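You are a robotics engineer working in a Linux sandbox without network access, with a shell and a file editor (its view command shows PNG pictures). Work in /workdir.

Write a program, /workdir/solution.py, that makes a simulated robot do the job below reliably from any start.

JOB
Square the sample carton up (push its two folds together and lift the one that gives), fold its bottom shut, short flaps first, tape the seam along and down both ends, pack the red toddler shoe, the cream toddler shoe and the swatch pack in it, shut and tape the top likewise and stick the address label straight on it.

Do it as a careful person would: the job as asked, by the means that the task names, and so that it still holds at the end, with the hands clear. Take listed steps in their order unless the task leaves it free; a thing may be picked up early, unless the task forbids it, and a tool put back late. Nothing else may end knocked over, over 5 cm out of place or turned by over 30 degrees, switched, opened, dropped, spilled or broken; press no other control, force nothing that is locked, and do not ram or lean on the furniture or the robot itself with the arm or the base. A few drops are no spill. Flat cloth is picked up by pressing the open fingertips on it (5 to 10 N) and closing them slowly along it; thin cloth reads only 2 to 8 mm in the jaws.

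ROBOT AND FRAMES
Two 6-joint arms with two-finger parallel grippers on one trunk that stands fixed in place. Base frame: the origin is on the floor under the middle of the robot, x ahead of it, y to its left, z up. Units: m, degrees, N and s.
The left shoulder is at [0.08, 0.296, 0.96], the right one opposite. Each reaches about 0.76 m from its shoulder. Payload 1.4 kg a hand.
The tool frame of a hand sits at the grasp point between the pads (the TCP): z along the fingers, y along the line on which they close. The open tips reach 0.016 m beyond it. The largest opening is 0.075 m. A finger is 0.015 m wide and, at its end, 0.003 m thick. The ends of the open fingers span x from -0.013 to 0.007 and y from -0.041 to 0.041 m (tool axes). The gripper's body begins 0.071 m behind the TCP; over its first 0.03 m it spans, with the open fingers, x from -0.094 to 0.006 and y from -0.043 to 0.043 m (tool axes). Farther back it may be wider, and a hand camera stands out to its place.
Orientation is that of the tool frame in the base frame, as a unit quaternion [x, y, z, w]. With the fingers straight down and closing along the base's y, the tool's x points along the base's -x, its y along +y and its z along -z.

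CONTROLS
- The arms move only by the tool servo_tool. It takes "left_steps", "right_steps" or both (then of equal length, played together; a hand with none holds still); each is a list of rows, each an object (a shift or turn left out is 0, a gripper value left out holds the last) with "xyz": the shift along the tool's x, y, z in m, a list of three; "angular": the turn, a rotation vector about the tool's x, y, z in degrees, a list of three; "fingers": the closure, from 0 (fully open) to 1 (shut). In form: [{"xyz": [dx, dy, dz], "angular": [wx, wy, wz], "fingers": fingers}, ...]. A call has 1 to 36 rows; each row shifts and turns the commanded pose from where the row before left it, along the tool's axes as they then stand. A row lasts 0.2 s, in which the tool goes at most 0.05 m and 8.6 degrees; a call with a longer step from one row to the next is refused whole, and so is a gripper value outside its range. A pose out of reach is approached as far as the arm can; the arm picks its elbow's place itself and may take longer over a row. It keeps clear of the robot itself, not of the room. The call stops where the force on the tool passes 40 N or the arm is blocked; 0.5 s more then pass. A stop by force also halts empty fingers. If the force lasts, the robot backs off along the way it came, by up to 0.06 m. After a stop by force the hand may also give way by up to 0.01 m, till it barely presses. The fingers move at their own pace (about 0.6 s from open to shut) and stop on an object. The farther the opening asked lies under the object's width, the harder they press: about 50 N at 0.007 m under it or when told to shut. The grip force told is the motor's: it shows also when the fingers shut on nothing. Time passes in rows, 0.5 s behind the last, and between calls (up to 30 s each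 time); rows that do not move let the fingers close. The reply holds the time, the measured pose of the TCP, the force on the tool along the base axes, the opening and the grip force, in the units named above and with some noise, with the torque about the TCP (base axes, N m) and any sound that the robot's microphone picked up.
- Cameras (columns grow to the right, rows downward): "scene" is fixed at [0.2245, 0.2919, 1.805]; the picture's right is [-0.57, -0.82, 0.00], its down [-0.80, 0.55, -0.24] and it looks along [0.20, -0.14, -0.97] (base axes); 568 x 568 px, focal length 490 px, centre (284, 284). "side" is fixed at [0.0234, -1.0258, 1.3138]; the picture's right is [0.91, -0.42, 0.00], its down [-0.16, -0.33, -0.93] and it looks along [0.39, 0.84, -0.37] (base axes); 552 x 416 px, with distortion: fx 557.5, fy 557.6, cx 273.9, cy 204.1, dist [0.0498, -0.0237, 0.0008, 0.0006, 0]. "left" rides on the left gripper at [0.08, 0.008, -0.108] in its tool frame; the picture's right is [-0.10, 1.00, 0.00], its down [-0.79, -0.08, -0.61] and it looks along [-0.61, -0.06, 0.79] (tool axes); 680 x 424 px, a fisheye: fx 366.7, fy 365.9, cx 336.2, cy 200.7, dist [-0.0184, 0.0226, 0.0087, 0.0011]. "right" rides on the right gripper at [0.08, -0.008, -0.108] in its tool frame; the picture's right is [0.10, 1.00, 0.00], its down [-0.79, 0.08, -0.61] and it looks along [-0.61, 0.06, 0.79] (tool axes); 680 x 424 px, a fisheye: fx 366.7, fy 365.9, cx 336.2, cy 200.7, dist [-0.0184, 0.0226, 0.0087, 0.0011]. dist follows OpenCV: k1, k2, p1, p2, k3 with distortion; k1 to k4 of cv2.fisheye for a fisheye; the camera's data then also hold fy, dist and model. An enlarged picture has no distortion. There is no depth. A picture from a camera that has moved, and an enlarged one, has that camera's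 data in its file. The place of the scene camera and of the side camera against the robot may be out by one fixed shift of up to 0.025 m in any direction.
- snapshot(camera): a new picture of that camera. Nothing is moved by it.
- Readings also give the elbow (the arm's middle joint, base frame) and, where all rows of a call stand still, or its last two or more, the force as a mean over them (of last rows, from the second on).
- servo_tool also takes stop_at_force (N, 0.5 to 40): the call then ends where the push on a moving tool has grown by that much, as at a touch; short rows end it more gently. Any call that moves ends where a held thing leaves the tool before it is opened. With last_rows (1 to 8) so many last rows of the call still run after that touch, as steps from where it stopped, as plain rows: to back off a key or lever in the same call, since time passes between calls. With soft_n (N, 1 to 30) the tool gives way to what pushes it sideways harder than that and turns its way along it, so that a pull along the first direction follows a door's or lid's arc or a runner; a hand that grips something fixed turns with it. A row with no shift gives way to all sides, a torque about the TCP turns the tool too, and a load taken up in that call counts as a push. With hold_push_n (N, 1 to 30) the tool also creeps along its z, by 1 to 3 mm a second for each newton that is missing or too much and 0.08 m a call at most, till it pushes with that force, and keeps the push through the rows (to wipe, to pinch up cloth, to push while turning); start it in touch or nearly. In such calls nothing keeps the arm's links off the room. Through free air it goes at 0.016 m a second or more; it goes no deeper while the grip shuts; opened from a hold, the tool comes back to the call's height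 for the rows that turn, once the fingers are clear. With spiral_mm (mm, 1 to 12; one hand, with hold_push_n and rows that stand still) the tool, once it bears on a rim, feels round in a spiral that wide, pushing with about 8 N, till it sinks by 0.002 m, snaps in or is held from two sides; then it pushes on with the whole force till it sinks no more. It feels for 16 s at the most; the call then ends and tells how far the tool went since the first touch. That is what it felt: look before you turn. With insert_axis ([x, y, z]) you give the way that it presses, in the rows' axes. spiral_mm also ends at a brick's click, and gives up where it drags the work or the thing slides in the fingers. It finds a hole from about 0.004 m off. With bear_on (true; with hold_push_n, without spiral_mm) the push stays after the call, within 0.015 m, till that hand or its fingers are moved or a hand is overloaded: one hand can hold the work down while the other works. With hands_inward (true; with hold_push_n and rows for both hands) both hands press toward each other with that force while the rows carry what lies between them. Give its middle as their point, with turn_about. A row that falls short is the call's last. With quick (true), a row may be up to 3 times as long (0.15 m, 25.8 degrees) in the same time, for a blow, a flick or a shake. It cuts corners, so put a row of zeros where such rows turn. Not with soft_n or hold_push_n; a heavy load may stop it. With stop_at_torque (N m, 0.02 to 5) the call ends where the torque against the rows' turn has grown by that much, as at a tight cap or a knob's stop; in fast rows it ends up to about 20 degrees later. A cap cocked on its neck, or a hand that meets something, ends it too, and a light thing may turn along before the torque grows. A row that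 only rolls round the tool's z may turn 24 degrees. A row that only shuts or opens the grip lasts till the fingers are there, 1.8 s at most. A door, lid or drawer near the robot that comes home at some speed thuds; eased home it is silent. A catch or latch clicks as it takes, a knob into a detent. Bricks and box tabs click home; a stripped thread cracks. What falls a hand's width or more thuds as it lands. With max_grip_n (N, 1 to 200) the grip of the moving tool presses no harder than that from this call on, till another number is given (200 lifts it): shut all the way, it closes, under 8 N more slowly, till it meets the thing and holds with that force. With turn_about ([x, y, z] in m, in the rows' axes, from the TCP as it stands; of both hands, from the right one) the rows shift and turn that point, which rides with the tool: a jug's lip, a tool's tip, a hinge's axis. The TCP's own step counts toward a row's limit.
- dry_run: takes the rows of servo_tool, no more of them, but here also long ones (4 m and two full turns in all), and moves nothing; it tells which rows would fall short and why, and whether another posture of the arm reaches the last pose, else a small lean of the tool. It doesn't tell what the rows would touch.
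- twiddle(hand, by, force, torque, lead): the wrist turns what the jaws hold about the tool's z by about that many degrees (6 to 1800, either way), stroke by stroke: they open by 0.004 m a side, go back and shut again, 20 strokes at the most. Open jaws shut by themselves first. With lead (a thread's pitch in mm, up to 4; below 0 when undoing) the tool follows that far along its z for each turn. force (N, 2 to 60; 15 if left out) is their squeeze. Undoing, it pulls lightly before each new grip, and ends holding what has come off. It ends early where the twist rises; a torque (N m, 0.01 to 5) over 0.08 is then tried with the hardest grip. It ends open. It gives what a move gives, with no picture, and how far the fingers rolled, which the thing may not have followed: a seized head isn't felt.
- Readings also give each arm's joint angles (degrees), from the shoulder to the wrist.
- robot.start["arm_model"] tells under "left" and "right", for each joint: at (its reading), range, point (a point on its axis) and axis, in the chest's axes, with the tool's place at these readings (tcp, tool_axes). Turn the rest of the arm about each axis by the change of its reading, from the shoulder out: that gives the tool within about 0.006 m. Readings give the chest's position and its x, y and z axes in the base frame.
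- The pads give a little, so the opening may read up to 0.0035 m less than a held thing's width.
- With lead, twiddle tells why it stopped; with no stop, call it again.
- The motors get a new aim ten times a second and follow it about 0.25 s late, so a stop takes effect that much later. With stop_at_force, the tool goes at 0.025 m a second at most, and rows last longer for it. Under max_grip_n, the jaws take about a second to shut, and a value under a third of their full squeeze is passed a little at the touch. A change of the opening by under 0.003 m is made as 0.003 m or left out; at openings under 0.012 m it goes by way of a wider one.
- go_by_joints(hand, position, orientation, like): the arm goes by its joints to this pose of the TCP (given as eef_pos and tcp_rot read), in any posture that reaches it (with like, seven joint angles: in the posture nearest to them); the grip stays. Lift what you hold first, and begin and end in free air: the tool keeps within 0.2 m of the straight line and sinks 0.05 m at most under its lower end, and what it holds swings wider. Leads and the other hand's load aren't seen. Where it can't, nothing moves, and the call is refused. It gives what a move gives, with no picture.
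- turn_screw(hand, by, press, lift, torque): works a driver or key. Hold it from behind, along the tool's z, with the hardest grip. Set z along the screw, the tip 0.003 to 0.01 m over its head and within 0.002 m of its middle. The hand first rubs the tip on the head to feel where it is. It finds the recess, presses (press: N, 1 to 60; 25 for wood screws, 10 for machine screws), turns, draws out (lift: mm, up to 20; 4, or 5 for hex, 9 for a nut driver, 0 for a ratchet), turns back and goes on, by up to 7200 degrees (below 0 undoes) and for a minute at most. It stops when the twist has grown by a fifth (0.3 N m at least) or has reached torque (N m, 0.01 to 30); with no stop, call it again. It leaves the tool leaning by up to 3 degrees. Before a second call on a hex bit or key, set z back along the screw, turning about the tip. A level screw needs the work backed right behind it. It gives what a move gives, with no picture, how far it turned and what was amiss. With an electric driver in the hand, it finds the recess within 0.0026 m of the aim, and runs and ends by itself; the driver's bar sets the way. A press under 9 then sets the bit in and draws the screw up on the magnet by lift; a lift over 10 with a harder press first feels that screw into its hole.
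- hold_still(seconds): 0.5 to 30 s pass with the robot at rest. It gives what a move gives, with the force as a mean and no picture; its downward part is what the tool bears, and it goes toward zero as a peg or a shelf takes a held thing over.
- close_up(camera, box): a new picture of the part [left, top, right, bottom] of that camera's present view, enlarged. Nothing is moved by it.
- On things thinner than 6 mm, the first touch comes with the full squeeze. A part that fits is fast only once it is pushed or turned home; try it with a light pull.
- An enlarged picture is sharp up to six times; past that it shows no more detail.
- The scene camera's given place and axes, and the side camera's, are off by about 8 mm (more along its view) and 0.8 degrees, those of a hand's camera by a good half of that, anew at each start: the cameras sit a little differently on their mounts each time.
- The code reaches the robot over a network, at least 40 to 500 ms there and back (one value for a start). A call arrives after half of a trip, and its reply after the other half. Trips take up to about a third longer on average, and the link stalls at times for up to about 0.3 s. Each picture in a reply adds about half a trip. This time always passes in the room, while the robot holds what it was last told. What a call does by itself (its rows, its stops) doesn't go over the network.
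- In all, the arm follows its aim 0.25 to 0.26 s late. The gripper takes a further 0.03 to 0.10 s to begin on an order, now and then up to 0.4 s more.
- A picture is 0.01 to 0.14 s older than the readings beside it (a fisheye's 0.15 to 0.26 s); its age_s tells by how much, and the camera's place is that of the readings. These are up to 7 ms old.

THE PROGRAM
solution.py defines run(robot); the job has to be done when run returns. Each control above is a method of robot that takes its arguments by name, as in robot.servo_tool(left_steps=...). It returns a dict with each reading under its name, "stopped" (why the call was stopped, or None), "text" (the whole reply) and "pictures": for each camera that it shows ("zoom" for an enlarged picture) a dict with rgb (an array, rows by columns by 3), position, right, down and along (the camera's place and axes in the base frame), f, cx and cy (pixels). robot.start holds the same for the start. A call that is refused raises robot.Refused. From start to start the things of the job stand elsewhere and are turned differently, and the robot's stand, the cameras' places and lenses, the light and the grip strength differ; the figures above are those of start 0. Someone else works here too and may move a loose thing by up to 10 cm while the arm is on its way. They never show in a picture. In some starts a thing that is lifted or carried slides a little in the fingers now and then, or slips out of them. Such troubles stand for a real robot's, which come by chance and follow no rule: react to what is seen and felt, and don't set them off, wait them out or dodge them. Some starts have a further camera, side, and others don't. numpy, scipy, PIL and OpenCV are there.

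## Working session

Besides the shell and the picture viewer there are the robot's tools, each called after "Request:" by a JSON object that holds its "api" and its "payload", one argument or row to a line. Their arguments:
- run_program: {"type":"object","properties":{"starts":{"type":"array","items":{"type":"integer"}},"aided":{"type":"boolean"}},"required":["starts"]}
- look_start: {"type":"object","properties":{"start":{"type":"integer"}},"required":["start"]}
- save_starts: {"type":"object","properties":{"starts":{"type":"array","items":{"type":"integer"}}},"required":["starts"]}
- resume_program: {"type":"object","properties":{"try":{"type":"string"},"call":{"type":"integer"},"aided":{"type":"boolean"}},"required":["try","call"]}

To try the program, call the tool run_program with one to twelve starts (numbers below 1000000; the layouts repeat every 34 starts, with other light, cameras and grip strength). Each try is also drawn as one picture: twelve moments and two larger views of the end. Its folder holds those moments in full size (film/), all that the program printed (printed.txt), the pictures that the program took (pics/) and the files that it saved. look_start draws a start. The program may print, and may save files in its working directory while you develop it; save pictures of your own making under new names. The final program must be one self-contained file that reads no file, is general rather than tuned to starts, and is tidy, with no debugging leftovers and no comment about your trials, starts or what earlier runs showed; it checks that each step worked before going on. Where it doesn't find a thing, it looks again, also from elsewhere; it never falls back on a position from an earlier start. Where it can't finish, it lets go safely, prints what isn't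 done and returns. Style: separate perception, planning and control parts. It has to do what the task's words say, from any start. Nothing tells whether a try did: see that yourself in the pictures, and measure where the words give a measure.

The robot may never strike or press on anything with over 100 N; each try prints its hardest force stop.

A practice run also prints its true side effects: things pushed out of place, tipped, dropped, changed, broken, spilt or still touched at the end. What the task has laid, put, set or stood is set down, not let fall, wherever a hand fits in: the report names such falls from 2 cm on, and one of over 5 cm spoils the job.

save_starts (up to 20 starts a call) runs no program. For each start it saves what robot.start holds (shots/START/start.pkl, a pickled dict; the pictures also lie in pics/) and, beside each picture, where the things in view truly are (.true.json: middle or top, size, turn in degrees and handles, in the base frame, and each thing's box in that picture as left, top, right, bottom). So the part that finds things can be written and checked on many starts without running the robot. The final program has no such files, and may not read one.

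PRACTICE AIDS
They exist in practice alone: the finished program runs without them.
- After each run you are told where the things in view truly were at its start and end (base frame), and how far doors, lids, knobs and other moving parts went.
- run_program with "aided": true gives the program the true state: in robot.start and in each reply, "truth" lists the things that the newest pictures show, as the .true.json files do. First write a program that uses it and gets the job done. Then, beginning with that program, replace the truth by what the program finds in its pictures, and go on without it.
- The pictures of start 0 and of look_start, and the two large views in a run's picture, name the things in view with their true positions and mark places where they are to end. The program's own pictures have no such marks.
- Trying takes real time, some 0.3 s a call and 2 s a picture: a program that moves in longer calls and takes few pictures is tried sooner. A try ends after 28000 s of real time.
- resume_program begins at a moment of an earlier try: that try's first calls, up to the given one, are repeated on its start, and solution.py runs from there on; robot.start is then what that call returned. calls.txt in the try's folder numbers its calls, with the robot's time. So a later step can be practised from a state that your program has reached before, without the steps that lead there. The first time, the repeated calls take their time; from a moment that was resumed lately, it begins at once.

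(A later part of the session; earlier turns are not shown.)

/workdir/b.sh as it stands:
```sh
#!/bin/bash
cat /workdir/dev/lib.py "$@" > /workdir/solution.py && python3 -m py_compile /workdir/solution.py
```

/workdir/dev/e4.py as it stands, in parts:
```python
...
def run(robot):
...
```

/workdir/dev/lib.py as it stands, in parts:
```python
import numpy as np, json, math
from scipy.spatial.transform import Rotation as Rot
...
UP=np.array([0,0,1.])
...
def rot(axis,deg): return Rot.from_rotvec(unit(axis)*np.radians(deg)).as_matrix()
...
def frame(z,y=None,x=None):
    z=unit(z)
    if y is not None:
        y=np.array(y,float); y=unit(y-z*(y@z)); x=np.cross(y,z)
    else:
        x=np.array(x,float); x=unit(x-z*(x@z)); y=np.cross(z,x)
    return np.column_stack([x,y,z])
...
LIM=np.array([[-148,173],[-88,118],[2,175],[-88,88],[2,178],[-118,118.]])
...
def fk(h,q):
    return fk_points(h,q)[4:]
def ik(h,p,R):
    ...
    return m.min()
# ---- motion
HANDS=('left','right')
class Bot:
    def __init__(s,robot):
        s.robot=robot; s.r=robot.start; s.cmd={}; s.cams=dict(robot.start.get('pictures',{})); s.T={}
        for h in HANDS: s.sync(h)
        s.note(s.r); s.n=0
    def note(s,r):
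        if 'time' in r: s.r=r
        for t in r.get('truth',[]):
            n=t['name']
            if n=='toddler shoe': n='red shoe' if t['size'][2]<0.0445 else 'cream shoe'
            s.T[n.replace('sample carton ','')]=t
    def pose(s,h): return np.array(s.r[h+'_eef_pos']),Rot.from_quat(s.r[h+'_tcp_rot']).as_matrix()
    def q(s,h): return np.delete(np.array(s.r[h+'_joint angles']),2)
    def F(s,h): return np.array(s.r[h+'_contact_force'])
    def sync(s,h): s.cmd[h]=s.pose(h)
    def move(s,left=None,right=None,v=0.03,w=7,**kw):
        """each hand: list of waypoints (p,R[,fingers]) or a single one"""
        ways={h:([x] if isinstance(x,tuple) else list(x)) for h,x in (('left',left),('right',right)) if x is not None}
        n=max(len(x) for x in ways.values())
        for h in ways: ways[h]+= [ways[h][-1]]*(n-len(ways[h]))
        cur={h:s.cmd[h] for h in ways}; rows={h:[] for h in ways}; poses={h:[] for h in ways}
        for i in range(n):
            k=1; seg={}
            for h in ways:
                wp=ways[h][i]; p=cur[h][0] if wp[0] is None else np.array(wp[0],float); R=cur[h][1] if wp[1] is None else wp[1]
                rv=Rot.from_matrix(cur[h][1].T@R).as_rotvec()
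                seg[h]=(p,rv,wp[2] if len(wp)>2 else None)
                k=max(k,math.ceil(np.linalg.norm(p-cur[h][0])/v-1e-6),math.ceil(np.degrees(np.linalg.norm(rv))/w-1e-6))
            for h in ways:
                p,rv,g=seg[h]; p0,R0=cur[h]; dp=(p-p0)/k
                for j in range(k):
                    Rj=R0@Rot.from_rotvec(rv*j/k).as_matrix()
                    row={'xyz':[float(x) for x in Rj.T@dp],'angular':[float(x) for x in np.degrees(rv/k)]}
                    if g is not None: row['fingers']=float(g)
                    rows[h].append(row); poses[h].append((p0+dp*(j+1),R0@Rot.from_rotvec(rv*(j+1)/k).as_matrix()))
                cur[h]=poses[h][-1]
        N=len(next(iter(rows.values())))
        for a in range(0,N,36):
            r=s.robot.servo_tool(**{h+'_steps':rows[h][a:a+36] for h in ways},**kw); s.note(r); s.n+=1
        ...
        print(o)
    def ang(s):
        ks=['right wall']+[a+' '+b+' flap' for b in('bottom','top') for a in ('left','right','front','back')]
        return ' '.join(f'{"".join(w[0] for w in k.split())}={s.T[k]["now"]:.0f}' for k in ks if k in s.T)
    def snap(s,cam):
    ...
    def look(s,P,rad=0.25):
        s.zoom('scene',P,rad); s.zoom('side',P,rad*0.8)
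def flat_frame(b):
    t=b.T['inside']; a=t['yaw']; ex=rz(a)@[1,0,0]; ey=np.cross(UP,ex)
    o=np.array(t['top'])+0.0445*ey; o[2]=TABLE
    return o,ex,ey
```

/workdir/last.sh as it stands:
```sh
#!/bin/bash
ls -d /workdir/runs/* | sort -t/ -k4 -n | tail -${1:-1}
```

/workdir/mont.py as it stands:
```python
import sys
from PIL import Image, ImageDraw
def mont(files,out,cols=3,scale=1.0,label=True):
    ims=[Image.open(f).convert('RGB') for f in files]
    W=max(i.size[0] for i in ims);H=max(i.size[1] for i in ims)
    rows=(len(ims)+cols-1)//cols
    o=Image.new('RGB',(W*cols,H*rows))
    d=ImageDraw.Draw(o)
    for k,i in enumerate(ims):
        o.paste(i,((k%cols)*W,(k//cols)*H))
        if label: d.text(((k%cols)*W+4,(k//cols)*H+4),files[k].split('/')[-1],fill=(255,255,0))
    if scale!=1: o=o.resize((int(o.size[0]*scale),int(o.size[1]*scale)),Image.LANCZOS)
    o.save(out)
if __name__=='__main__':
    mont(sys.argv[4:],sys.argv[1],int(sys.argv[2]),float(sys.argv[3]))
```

Request:
{"api": "run_program", "payload": {
  "starts": [5,8,12]
}}

```text
start 5: the program ran to its end; ended at 138 s after 79 calls; force stops 0; side effects: none; picture: runs/007_start5/film.png
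truly, at the start (base frame, m): sample carton middle [0.483, -0.041, 0.742], turned -91.0 degrees; toddler shoe middle [0.395, 0.424, 0.762], turned 2.0 degrees; sample carton inside top [0.439, -0.04, 0.828], turned -91.0 degrees; toddler shoe middle [0.384, 0.321, 0.763], turned 11.0 degrees; swatch pack middle [0.578, 0.352, 0.752], turned 60.0 degrees; address label middle [0.439, -0.43, 0.815], turned -91.0 degrees; label feeder middle [0.465, -0.43, 0.777], turned -91.0 degrees; red tape gun middle [0.502, 0.148, 0.769], turned 9.0 degrees; sample carton left bottom flap middle [0.394, -0.003, 0.749], turned to 0.0 degrees (shut 90.0, open 0.0); sample carton right bottom flap middle [0.388, -0.243, 0.745], turned to -0.0 degrees (shut 90.0, open 0.0); sample carton back bottom flap middle [0.385, -0.208, 0.752], turned to 0.0 degrees (shut 90.0, open 0.0); sample carton front bottom flap middle [0.389, -0.038, 0.742], turned to 0.0 degrees (shut 90.0, open 0.0); sample carton left wall middle [0.484, -0.006, 0.749], turned to 2.0 degrees (shut 90.0, open 0.0); sample carton right wall middle [0.478, -0.246, 0.745], turned to 2.0 degrees (shut 90.0, open 0.0); sample carton back wall middle [0.479, -0.211, 0.752], turned to 178.0 degrees (shut 90.0, open 0.0); sample carton left top flap middle [0.574, -0.008, 0.749], turned to 0.0 degrees (shut 90.0, open 0.0)
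truly, at the end (base frame, m): sample carton middle [0.483, -0.041, 0.742], turned -91.0 degrees; toddler shoe middle [0.395, 0.424, 0.762], turned 2.0 degrees; sample carton inside top [0.439, -0.04, 0.828], turned -91.0 degrees; toddler shoe middle [0.384, 0.321, 0.763], turned 11.0 degrees; swatch pack middle [0.578, 0.352, 0.752], turned 60.0 degrees; address label middle [0.439, -0.43, 0.815], turned -91.0 degrees; red tape gun middle [0.502, 0.148, 0.769], turned 9.0 degrees; label feeder middle [0.465, -0.43, 0.777], turned -91.0 degrees; sample carton right top flap middle [0.568, -0.248, 0.745], turned to -0.0 degrees (shut 90.0, open 0.0); sample carton right wall middle [0.478, -0.246, 0.745], turned to 2.0 degrees (shut 90.0, open 0.0); sample carton back top flap middle [0.573, -0.213, 0.752], turned to 0.0 degrees (shut 90.0, open 0.0); sample carton back wall middle [0.479, -0.211, 0.752], turned to 178.0 degrees (shut 90.0, open 0.0); sample carton right bottom flap middle [0.388, -0.243, 0.745], turned to -0.0 degrees (shut 90.0, open 0.0); sample carton back bottom flap middle [0.385, -0.208, 0.752], turned to 0.0 degrees (shut 90.0, open 0.0); sample carton left wall middle [0.484, -0.006, 0.749], turned to 2.0 degrees (shut 90.0, open 0.0); sample carton left bottom flap middle [0.394, -0.003, 0.749], turned to 0.0 degrees (shut 90.0, open 0.0)
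truly, parts that move: sample carton left bottom flap turns from 90 (shut) to 0 (open) degrees: 0 at the start, 0 to 0 on the way, 0 at the end; sample carton right bottom flap turns from 90 (shut) to 0 (open) degrees: -0 at the start, -0 to -0 on the way, -0 at the end; sample carton back bottom flap turns from 90 (shut) to 0 (open) degrees: 0 at the start, 0 to 0 on the way, 0 at the end; sample carton front bottom flap turns from 90 (shut) to 0 (open) degrees: 0 at the start, 0 to 0 on the way, 0 at the end; sample carton left wall turns from 90 (shut) to 0 (open) degrees: 2 at the start, 2 to 2 on the way, 2 at the end; sample carton right wall turns from 90 (shut) to 0 (open) degrees: 2 at the start, 2 to 2 on the way, 2 at the end; sample carton back wall turns from 90 (shut) to 0 (open) degrees: 178 at the start, 178 to 178 on the way, 178 at the end; sample carton left top flap turns from 90 (shut) to 0 (open) degrees: 0 at the start, 0 to 0 on the way, 0 at the end
real 220.6971366405487 sim 138.1

start 8: the program ran to its end; ended at 131 s after 79 calls; force stops 0; side effects: none; picture: runs/007_start8/film.png
truly, at the start (base frame, m): toddler shoe middle [0.318, 0.349, 0.762], turned 1.0 degrees; sample carton inside top [0.34, 0.043, 0.828], turned -91.0 degrees; toddler shoe middle [0.535, 0.468, 0.763], turned -95.0 degrees; swatch pack middle [0.447, 0.458, 0.752], turned -164.0 degrees; address label middle [0.345, -0.347, 0.815], turned -91.0 degrees; label feeder middle [0.371, -0.347, 0.777], turned -91.0 degrees; sample carton right bottom flap middle [0.292, -0.161, 0.745], turned to -0.0 degrees (shut 90.0, open 0.0); sample carton right wall middle [0.382, -0.162, 0.745], turned to 2.0 degrees (shut 90.0, open 0.0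); sample carton back bottom flap middle [0.289, -0.126, 0.752], turned to 0.0 degrees (shut 90.0, open 0.0); sample carton back wall middle [0.383, -0.127, 0.752], turned to 178.0 degrees (shut 90.0, open 0.0); sample carton back top flap middle [0.476, -0.128, 0.752], turned to 0.0 degrees (shut 90.0, open 0.0); cream jar middle [0.244, -0.741, 0.763], turned -91.0 degrees; buffing brush middle [0.321, -0.777, 0.761], turned -87.0 degrees
truly, at the end (base frame, m): toddler shoe middle [0.318, 0.349, 0.762], turned 1.0 degrees; sample carton inside top [0.34, 0.043, 0.828], turned -91.0 degrees; toddler shoe middle [0.535, 0.468, 0.763], turned -95.0 degrees; swatch pack middle [0.447, 0.458, 0.752], turned -164.0 degrees; address label middle [0.345, -0.347, 0.815], turned -91.0 degrees; red tape gun middle [0.4, 0.232, 0.769], turned 9.0 degrees; label feeder middle [0.371, -0.347, 0.777], turned -91.0 degrees; sample carton left top flap middle [0.475, 0.077, 0.749], turned to 0.0 degrees (shut 90.0, open 0.0); sample carton left wall middle [0.385, 0.078, 0.749], turned to 2.0 degrees (shut 90.0, open 0.0); sample carton front top flap middle [0.478, 0.042, 0.742], turned to 0.0 degrees (shut 90.0, open 0.0); sample carton right top flap middle [0.472, -0.163, 0.745], turned to -0.0 degrees (shut 90.0, open 0.0); sample carton left bottom flap middle [0.295, 0.079, 0.749], turned to 0.0 degrees (shut 90.0, open 0.0); sample carton back top flap middle [0.476, -0.128, 0.752], turned to 0.0 degrees (shut 90.0, open 0.0); sample carton right wall middle [0.382, -0.162, 0.745], turned to 2.0 degrees (shut 90.0, open 0.0); sample carton back wall middle [0.383, -0.127, 0.752], turned to 178.0 degrees (shut 90.0, open 0.0); sample carton front bottom flap middle [0.291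, 0.044, 0.742], turned to 0.0 degrees (shut 90.0, open 0.0)
truly, parts that move: sample carton right bottom flap turns from 90 (shut) to 0 (open) degrees: -0 at the start, -0 to -0 on the way, -0 at the end; sample carton right wall turns from 90 (shut) to 0 (open) degrees: 2 at the start, 2 to 2 on the way, 2 at the end; sample carton back bottom flap turns from 90 (shut) to 0 (open) degrees: 0 at the start, 0 to 0 on the way, 0 at the end; sample carton back wall turns from 90 (shut) to 0 (open) degrees: 178 at the start, 178 to 178 on the way, 178 at the end; sample carton back top flap turns from 90 (shut) to 0 (open) degrees: 0 at the start, 0 to 0 on the way, 0 at the end; sample carton left top flap turns from 90 (shut) to 0 (open) degrees: 0 at the start, 0 to 0 on the way, 0 at the end; sample carton left wall turns from 90 (shut) to 0 (open) degrees: 2 at the start, 2 to 2 on the way, 2 at the end; sample carton front top flap turns from 90 (shut) to 0 (open) degrees: 0 at the start, 0 to 0 on the way, 0 at the end
real 196.43400931358337 sim 131.1

start 12: the program ran to its end; ended at 147 s after 79 calls; force stops 0; side effects: none; picture: runs/007_start12/film.png
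truly, at the start (base frame, m): sample carton middle [0.399, -0.018, 0.742], turned -79.0 degrees; toddler shoe middle [0.435, 0.33, 0.762], turned 5.0 degrees; sample carton inside top [0.356, -0.027, 0.828], turned -79.0 degrees; toddler shoe middle [0.308, 0.409, 0.763], turned 174.0 degrees; swatch pack middle [0.657, 0.311, 0.752], turned 22.0 degrees; address label middle [0.512, -0.409, 0.815], turned -92.0 degrees; red tape gun middle [0.428, 0.179, 0.769], turned 13.0 degrees; sample carton right bottom flap middle [0.35, -0.237, 0.745], turned to -0.0 degrees (shut 90.0, open 0.0); sample carton back bottom flap middle [0.34, -0.203, 0.752], turned to 0.0 degrees (shut 90.0, open 0.0); label feeder middle [0.538, -0.41, 0.777], turned -92.0 degrees; sample carton left wall middle [0.393, 0.016, 0.749], turned to 2.0 degrees (shut 90.0, open 0.0); sample carton back wall middle [0.432, -0.185, 0.752], turned to 178.0 degrees (shut 90.0, open 0.0); sample carton left bottom flap middle [0.304, -0.001, 0.749], turned to 0.0 degrees (shut 90.0, open 0.0); sample carton left top flap middle [0.481, 0.033, 0.749], turned to 0.0 degrees (shut 90.0, open 0.0); sample carton front bottom flap middle [0.307, -0.036, 0.742], turned to 0.0 degrees (shut 90.0, open 0.0); sample carton front top flap middle [0.492, -0.001, 0.742], turned to 0.0 degrees (shut 90.0, open 0.0)
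truly, at the end (base frame, m): sample carton middle [0.399, -0.018, 0.742], turned -79.0 degrees; toddler shoe middle [0.435, 0.33, 0.762], turned 5.0 degrees; sample carton inside top [0.356, -0.027, 0.828], turned -79.0 degrees; toddler shoe middle [0.308, 0.409, 0.763], turned 174.0 degrees; swatch pack middle [0.657, 0.311, 0.752], turned 22.0 degrees; address label middle [0.512, -0.409, 0.815], turned -92.0 degrees; red tape gun middle [0.428, 0.179, 0.769], turned 13.0 degrees; label feeder middle [0.538, -0.41, 0.777], turned -92.0 degrees; sample carton right top flap middle [0.527, -0.203, 0.745], turned to -0.0 degrees (shut 90.0, open 0.0); sample carton right wall middle [0.439, -0.22, 0.745], turned to 2.0 degrees (shut 90.0, open 0.0); sample carton back top flap middle [0.524, -0.167, 0.752], turned to 0.0 degrees (shut 90.0, open 0.0); sample carton left top flap middle [0.481, 0.033, 0.749], turned to 0.0 degrees (shut 90.0, open 0.0); sample carton back wall middle [0.432, -0.185, 0.752], turned to 178.0 degrees (shut 90.0, open 0.0); sample carton right bottom flap middle [0.35, -0.237, 0.745], turned to -0.0 degrees (shut 90.0, open 0.0); sample carton left wall middle [0.393, 0.016, 0.749], turned to 2.0 degrees (shut 90.0, open 0.0); sample carton front top flap middle [0.492, -0.001, 0.742], turned to 0.0 degrees (shut 90.0, open 0.0)
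truly, parts that move: sample carton right bottom flap turns from 90 (shut) to 0 (open) degrees: -0 at the start, -0 to -0 on the way, -0 at the end; sample carton back bottom flap turns from 90 (shut) to 0 (open) degrees: 0 at the start, 0 to 0 on the way, 0 at the end; sample carton left wall turns from 90 (shut) to 0 (open) degrees: 2 at the start, 2 to 2 on the way, 2 at the end; sample carton back wall turns from 90 (shut) to 0 (open) degrees: 178 at the start, 178 to 178 on the way, 178 at the end; sample carton left bottom flap turns from 90 (shut) to 0 (open) degrees: 0 at the start, 0 to 0 on the way, 0 at the end; sample carton left top flap turns from 90 (shut) to 0 (open) degrees: 0 at the start, 0 to 0 on the way, 0 at the end; sample carton front bottom flap turns from 90 (shut) to 0 (open) degrees: 0 at the start, 0 to 0 on the way, 0 at the end; sample carton front top flap turns from 90 (shut) to 0 (open) degrees: 0 at the start, 0 to 0 on the way, 0 at the end
real 217.86306357383728 sim 147.1
```

```bash
cd /workdir; ls $(./last.sh); cat > /tmp/p.py <<'EOF'
import json,sys,numpy as np
np.set_printoptions(precision=2,suppress=True,linewidth=170)
for d in sys.argv[1:]:
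    L=json.load(open(d+'/log.json'))
    for h in ('left','right'):
        qc=np.array([l[h]['qc'] for l in L]); qm=np.array([l[h]['qm'] for l in L])
        e=qm-qc; dq=np.diff(qc,axis=0); e=e[1:]
        print(d[-8:],h)
        for name,m in (('up',dq>4),('dn',dq<-4)):
            print('  ',name,np.array([e[m[:,j],j].mean() for j in range(6)]),np.array([e[m[:,j],j].std() for j in range(6)]))
        if d==sys.argv[1] and h=='left':
            print(qm[0]-qc[0])
            for k in range(16): print(dq[k],e[k])
EOF
python3 /tmp/p.py $(./last.sh 3); python3 -c "import matplotlib" 
```

```text
calls.txt
film
film.png
log.json
pics
printed.txt
solution.py
_start12 left
   up [-0.31 -0.92 -0.78 -0.87 -1.1  -1.37] [0.17 0.35 0.4  0.56 0.3  0.44]
   dn [0.16 0.54 0.83 1.49 0.95 1.31] [0.15 0.57 0.22 0.56 0.33 0.38]
[-0.2 -0.3 -0.5  0.9  0.5  0.8]
[ 0.17  0.58  0.23 -0.91  0.63  0.62] [-0.27 -0.88 -0.53  0.71 -0.03  0.18]
[-1.55 -0.49 -1.45  1.8   0.12 -1.75] [ 0.28 -0.39  0.92 -0.68 -0.05  0.63]
[ 17.79 -13.34  -4.53  24.51   7.76  15.91] [-0.21  0.76  1.15 -1.4  -0.91 -0.98]
[ -1.26 -23.62  -2.46   2.39   0.89 -25.31] [ 0.55  0.18  0.8  -0.88 -0.2   1.53]
[ 0.43 -0.75  0.64 -0.01 -0.87 -0.44] [ 0.02  0.63  0.06 -0.47  0.47  0.77]
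[ 0.49  2.28 -4.95  0.76  3.67 -1.79] [-0.18 -0.35  0.51 -0.83 -1.    0.86]
[ 7.42  8.16 -7.68 -0.01  5.35 11.24] [-0.3  -0.51  1.09 -0.52 -0.75 -0.89]
[ -2.2   16.73  30.47   9.57 -21.89 -75.72] [ 0.2  -0.74 -0.78 -0.19  0.94  1.13]
[-0.82  0.58 -0.4  -0.82  0.45  1.84] [ 0.22 -0.72 -0.38  0.53  0.4  -0.81]
[-1.64  0.26 -4.66  0.51 -1.38  7.36] [ 0.35 -0.88  0.89  0.02  0.87 -1.17]
[0. 0. 0. 0. 0. 0.] [ 0.35 -0.88  0.89  0.02  0.77 -0.77]
[  4.21  -7.77  -2.87  -6.76  -1.6  -28.09] [-0.36  0.89  0.96  0.78  0.78  1.52]
[ -5.66  -3.42 -16.62 -13.16 -31.61  25.94] [ 0.3   1.11  0.58  1.35  1.69 -1.62]
[ 0.22 -0.16 -0.6   0.43 -1.23 -1.44] [0.08 0.97 1.18 0.41 0.92 0.42]
[-1.31  1.   -7.37  9.3  -2.1  -4.38] [ 0.49  0.07  0.96 -2.09  1.32  1.1 ]
[ -4.65  10.61  -0.07 -20.21  10.12   9.99] [ 0.24 -0.45  0.72  2.12 -1.01 -0.99]
_start12 right
   up [-0.   -0.41 -0.85 -1.63 -0.83 -1.01] [0.38 0.33 0.26 0.46 0.29 0.34]
   dn [0.31 0.69 0.83 1.49 1.43 1.22] [0.15 0.35 0.32 0.44 0.5  0.48]
7_start5 left
   up [-0.5  -1.01 -0.71 -0.94 -1.21 -1.47] [0.21 0.3  0.38 0.57 0.31 0.42]
   dn [0.22 0.76 0.98 1.36 0.95 1.25] [0.22 0.36 0.32 0.48 0.38 0.36]
7_start5 right
   up [-0.22 -0.44 -0.75 -1.43 -0.85 -1.14] [0.27 0.37 0.18 0.41 0.33 0.45]
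   dn [0.44 0.64 0.93 1.37 1.44 1.34] [0.29 0.34 0.23 0.44 0.42 0.43]
7_start8 left
   up [-0.36 -0.98 -0.7  -1.03 -0.93 -1.23] [0.13 0.26 0.36 0.47 0.38 0.47]
   dn [0.21 0.63 0.72 1.51 0.93 1.09] [0.14 0.47 0.31 0.59 0.31 0.37]
7_start8 right
   up [-0.14 -0.45 -0.76 -1.53 -0.83 -1.06] [0.32 0.36 0.22 0.46 0.4  0.47]
   dn [0.36 0.62 0.99 1.52 1.49 1.23] [0.26 0.45 0.25 0.48 0.51 0.43]Traceback (most recent call last):
  File "<string>", line 1, in <module>
    import matplotlib
ModuleNotFoundError: No module named 'matplotlib'
```

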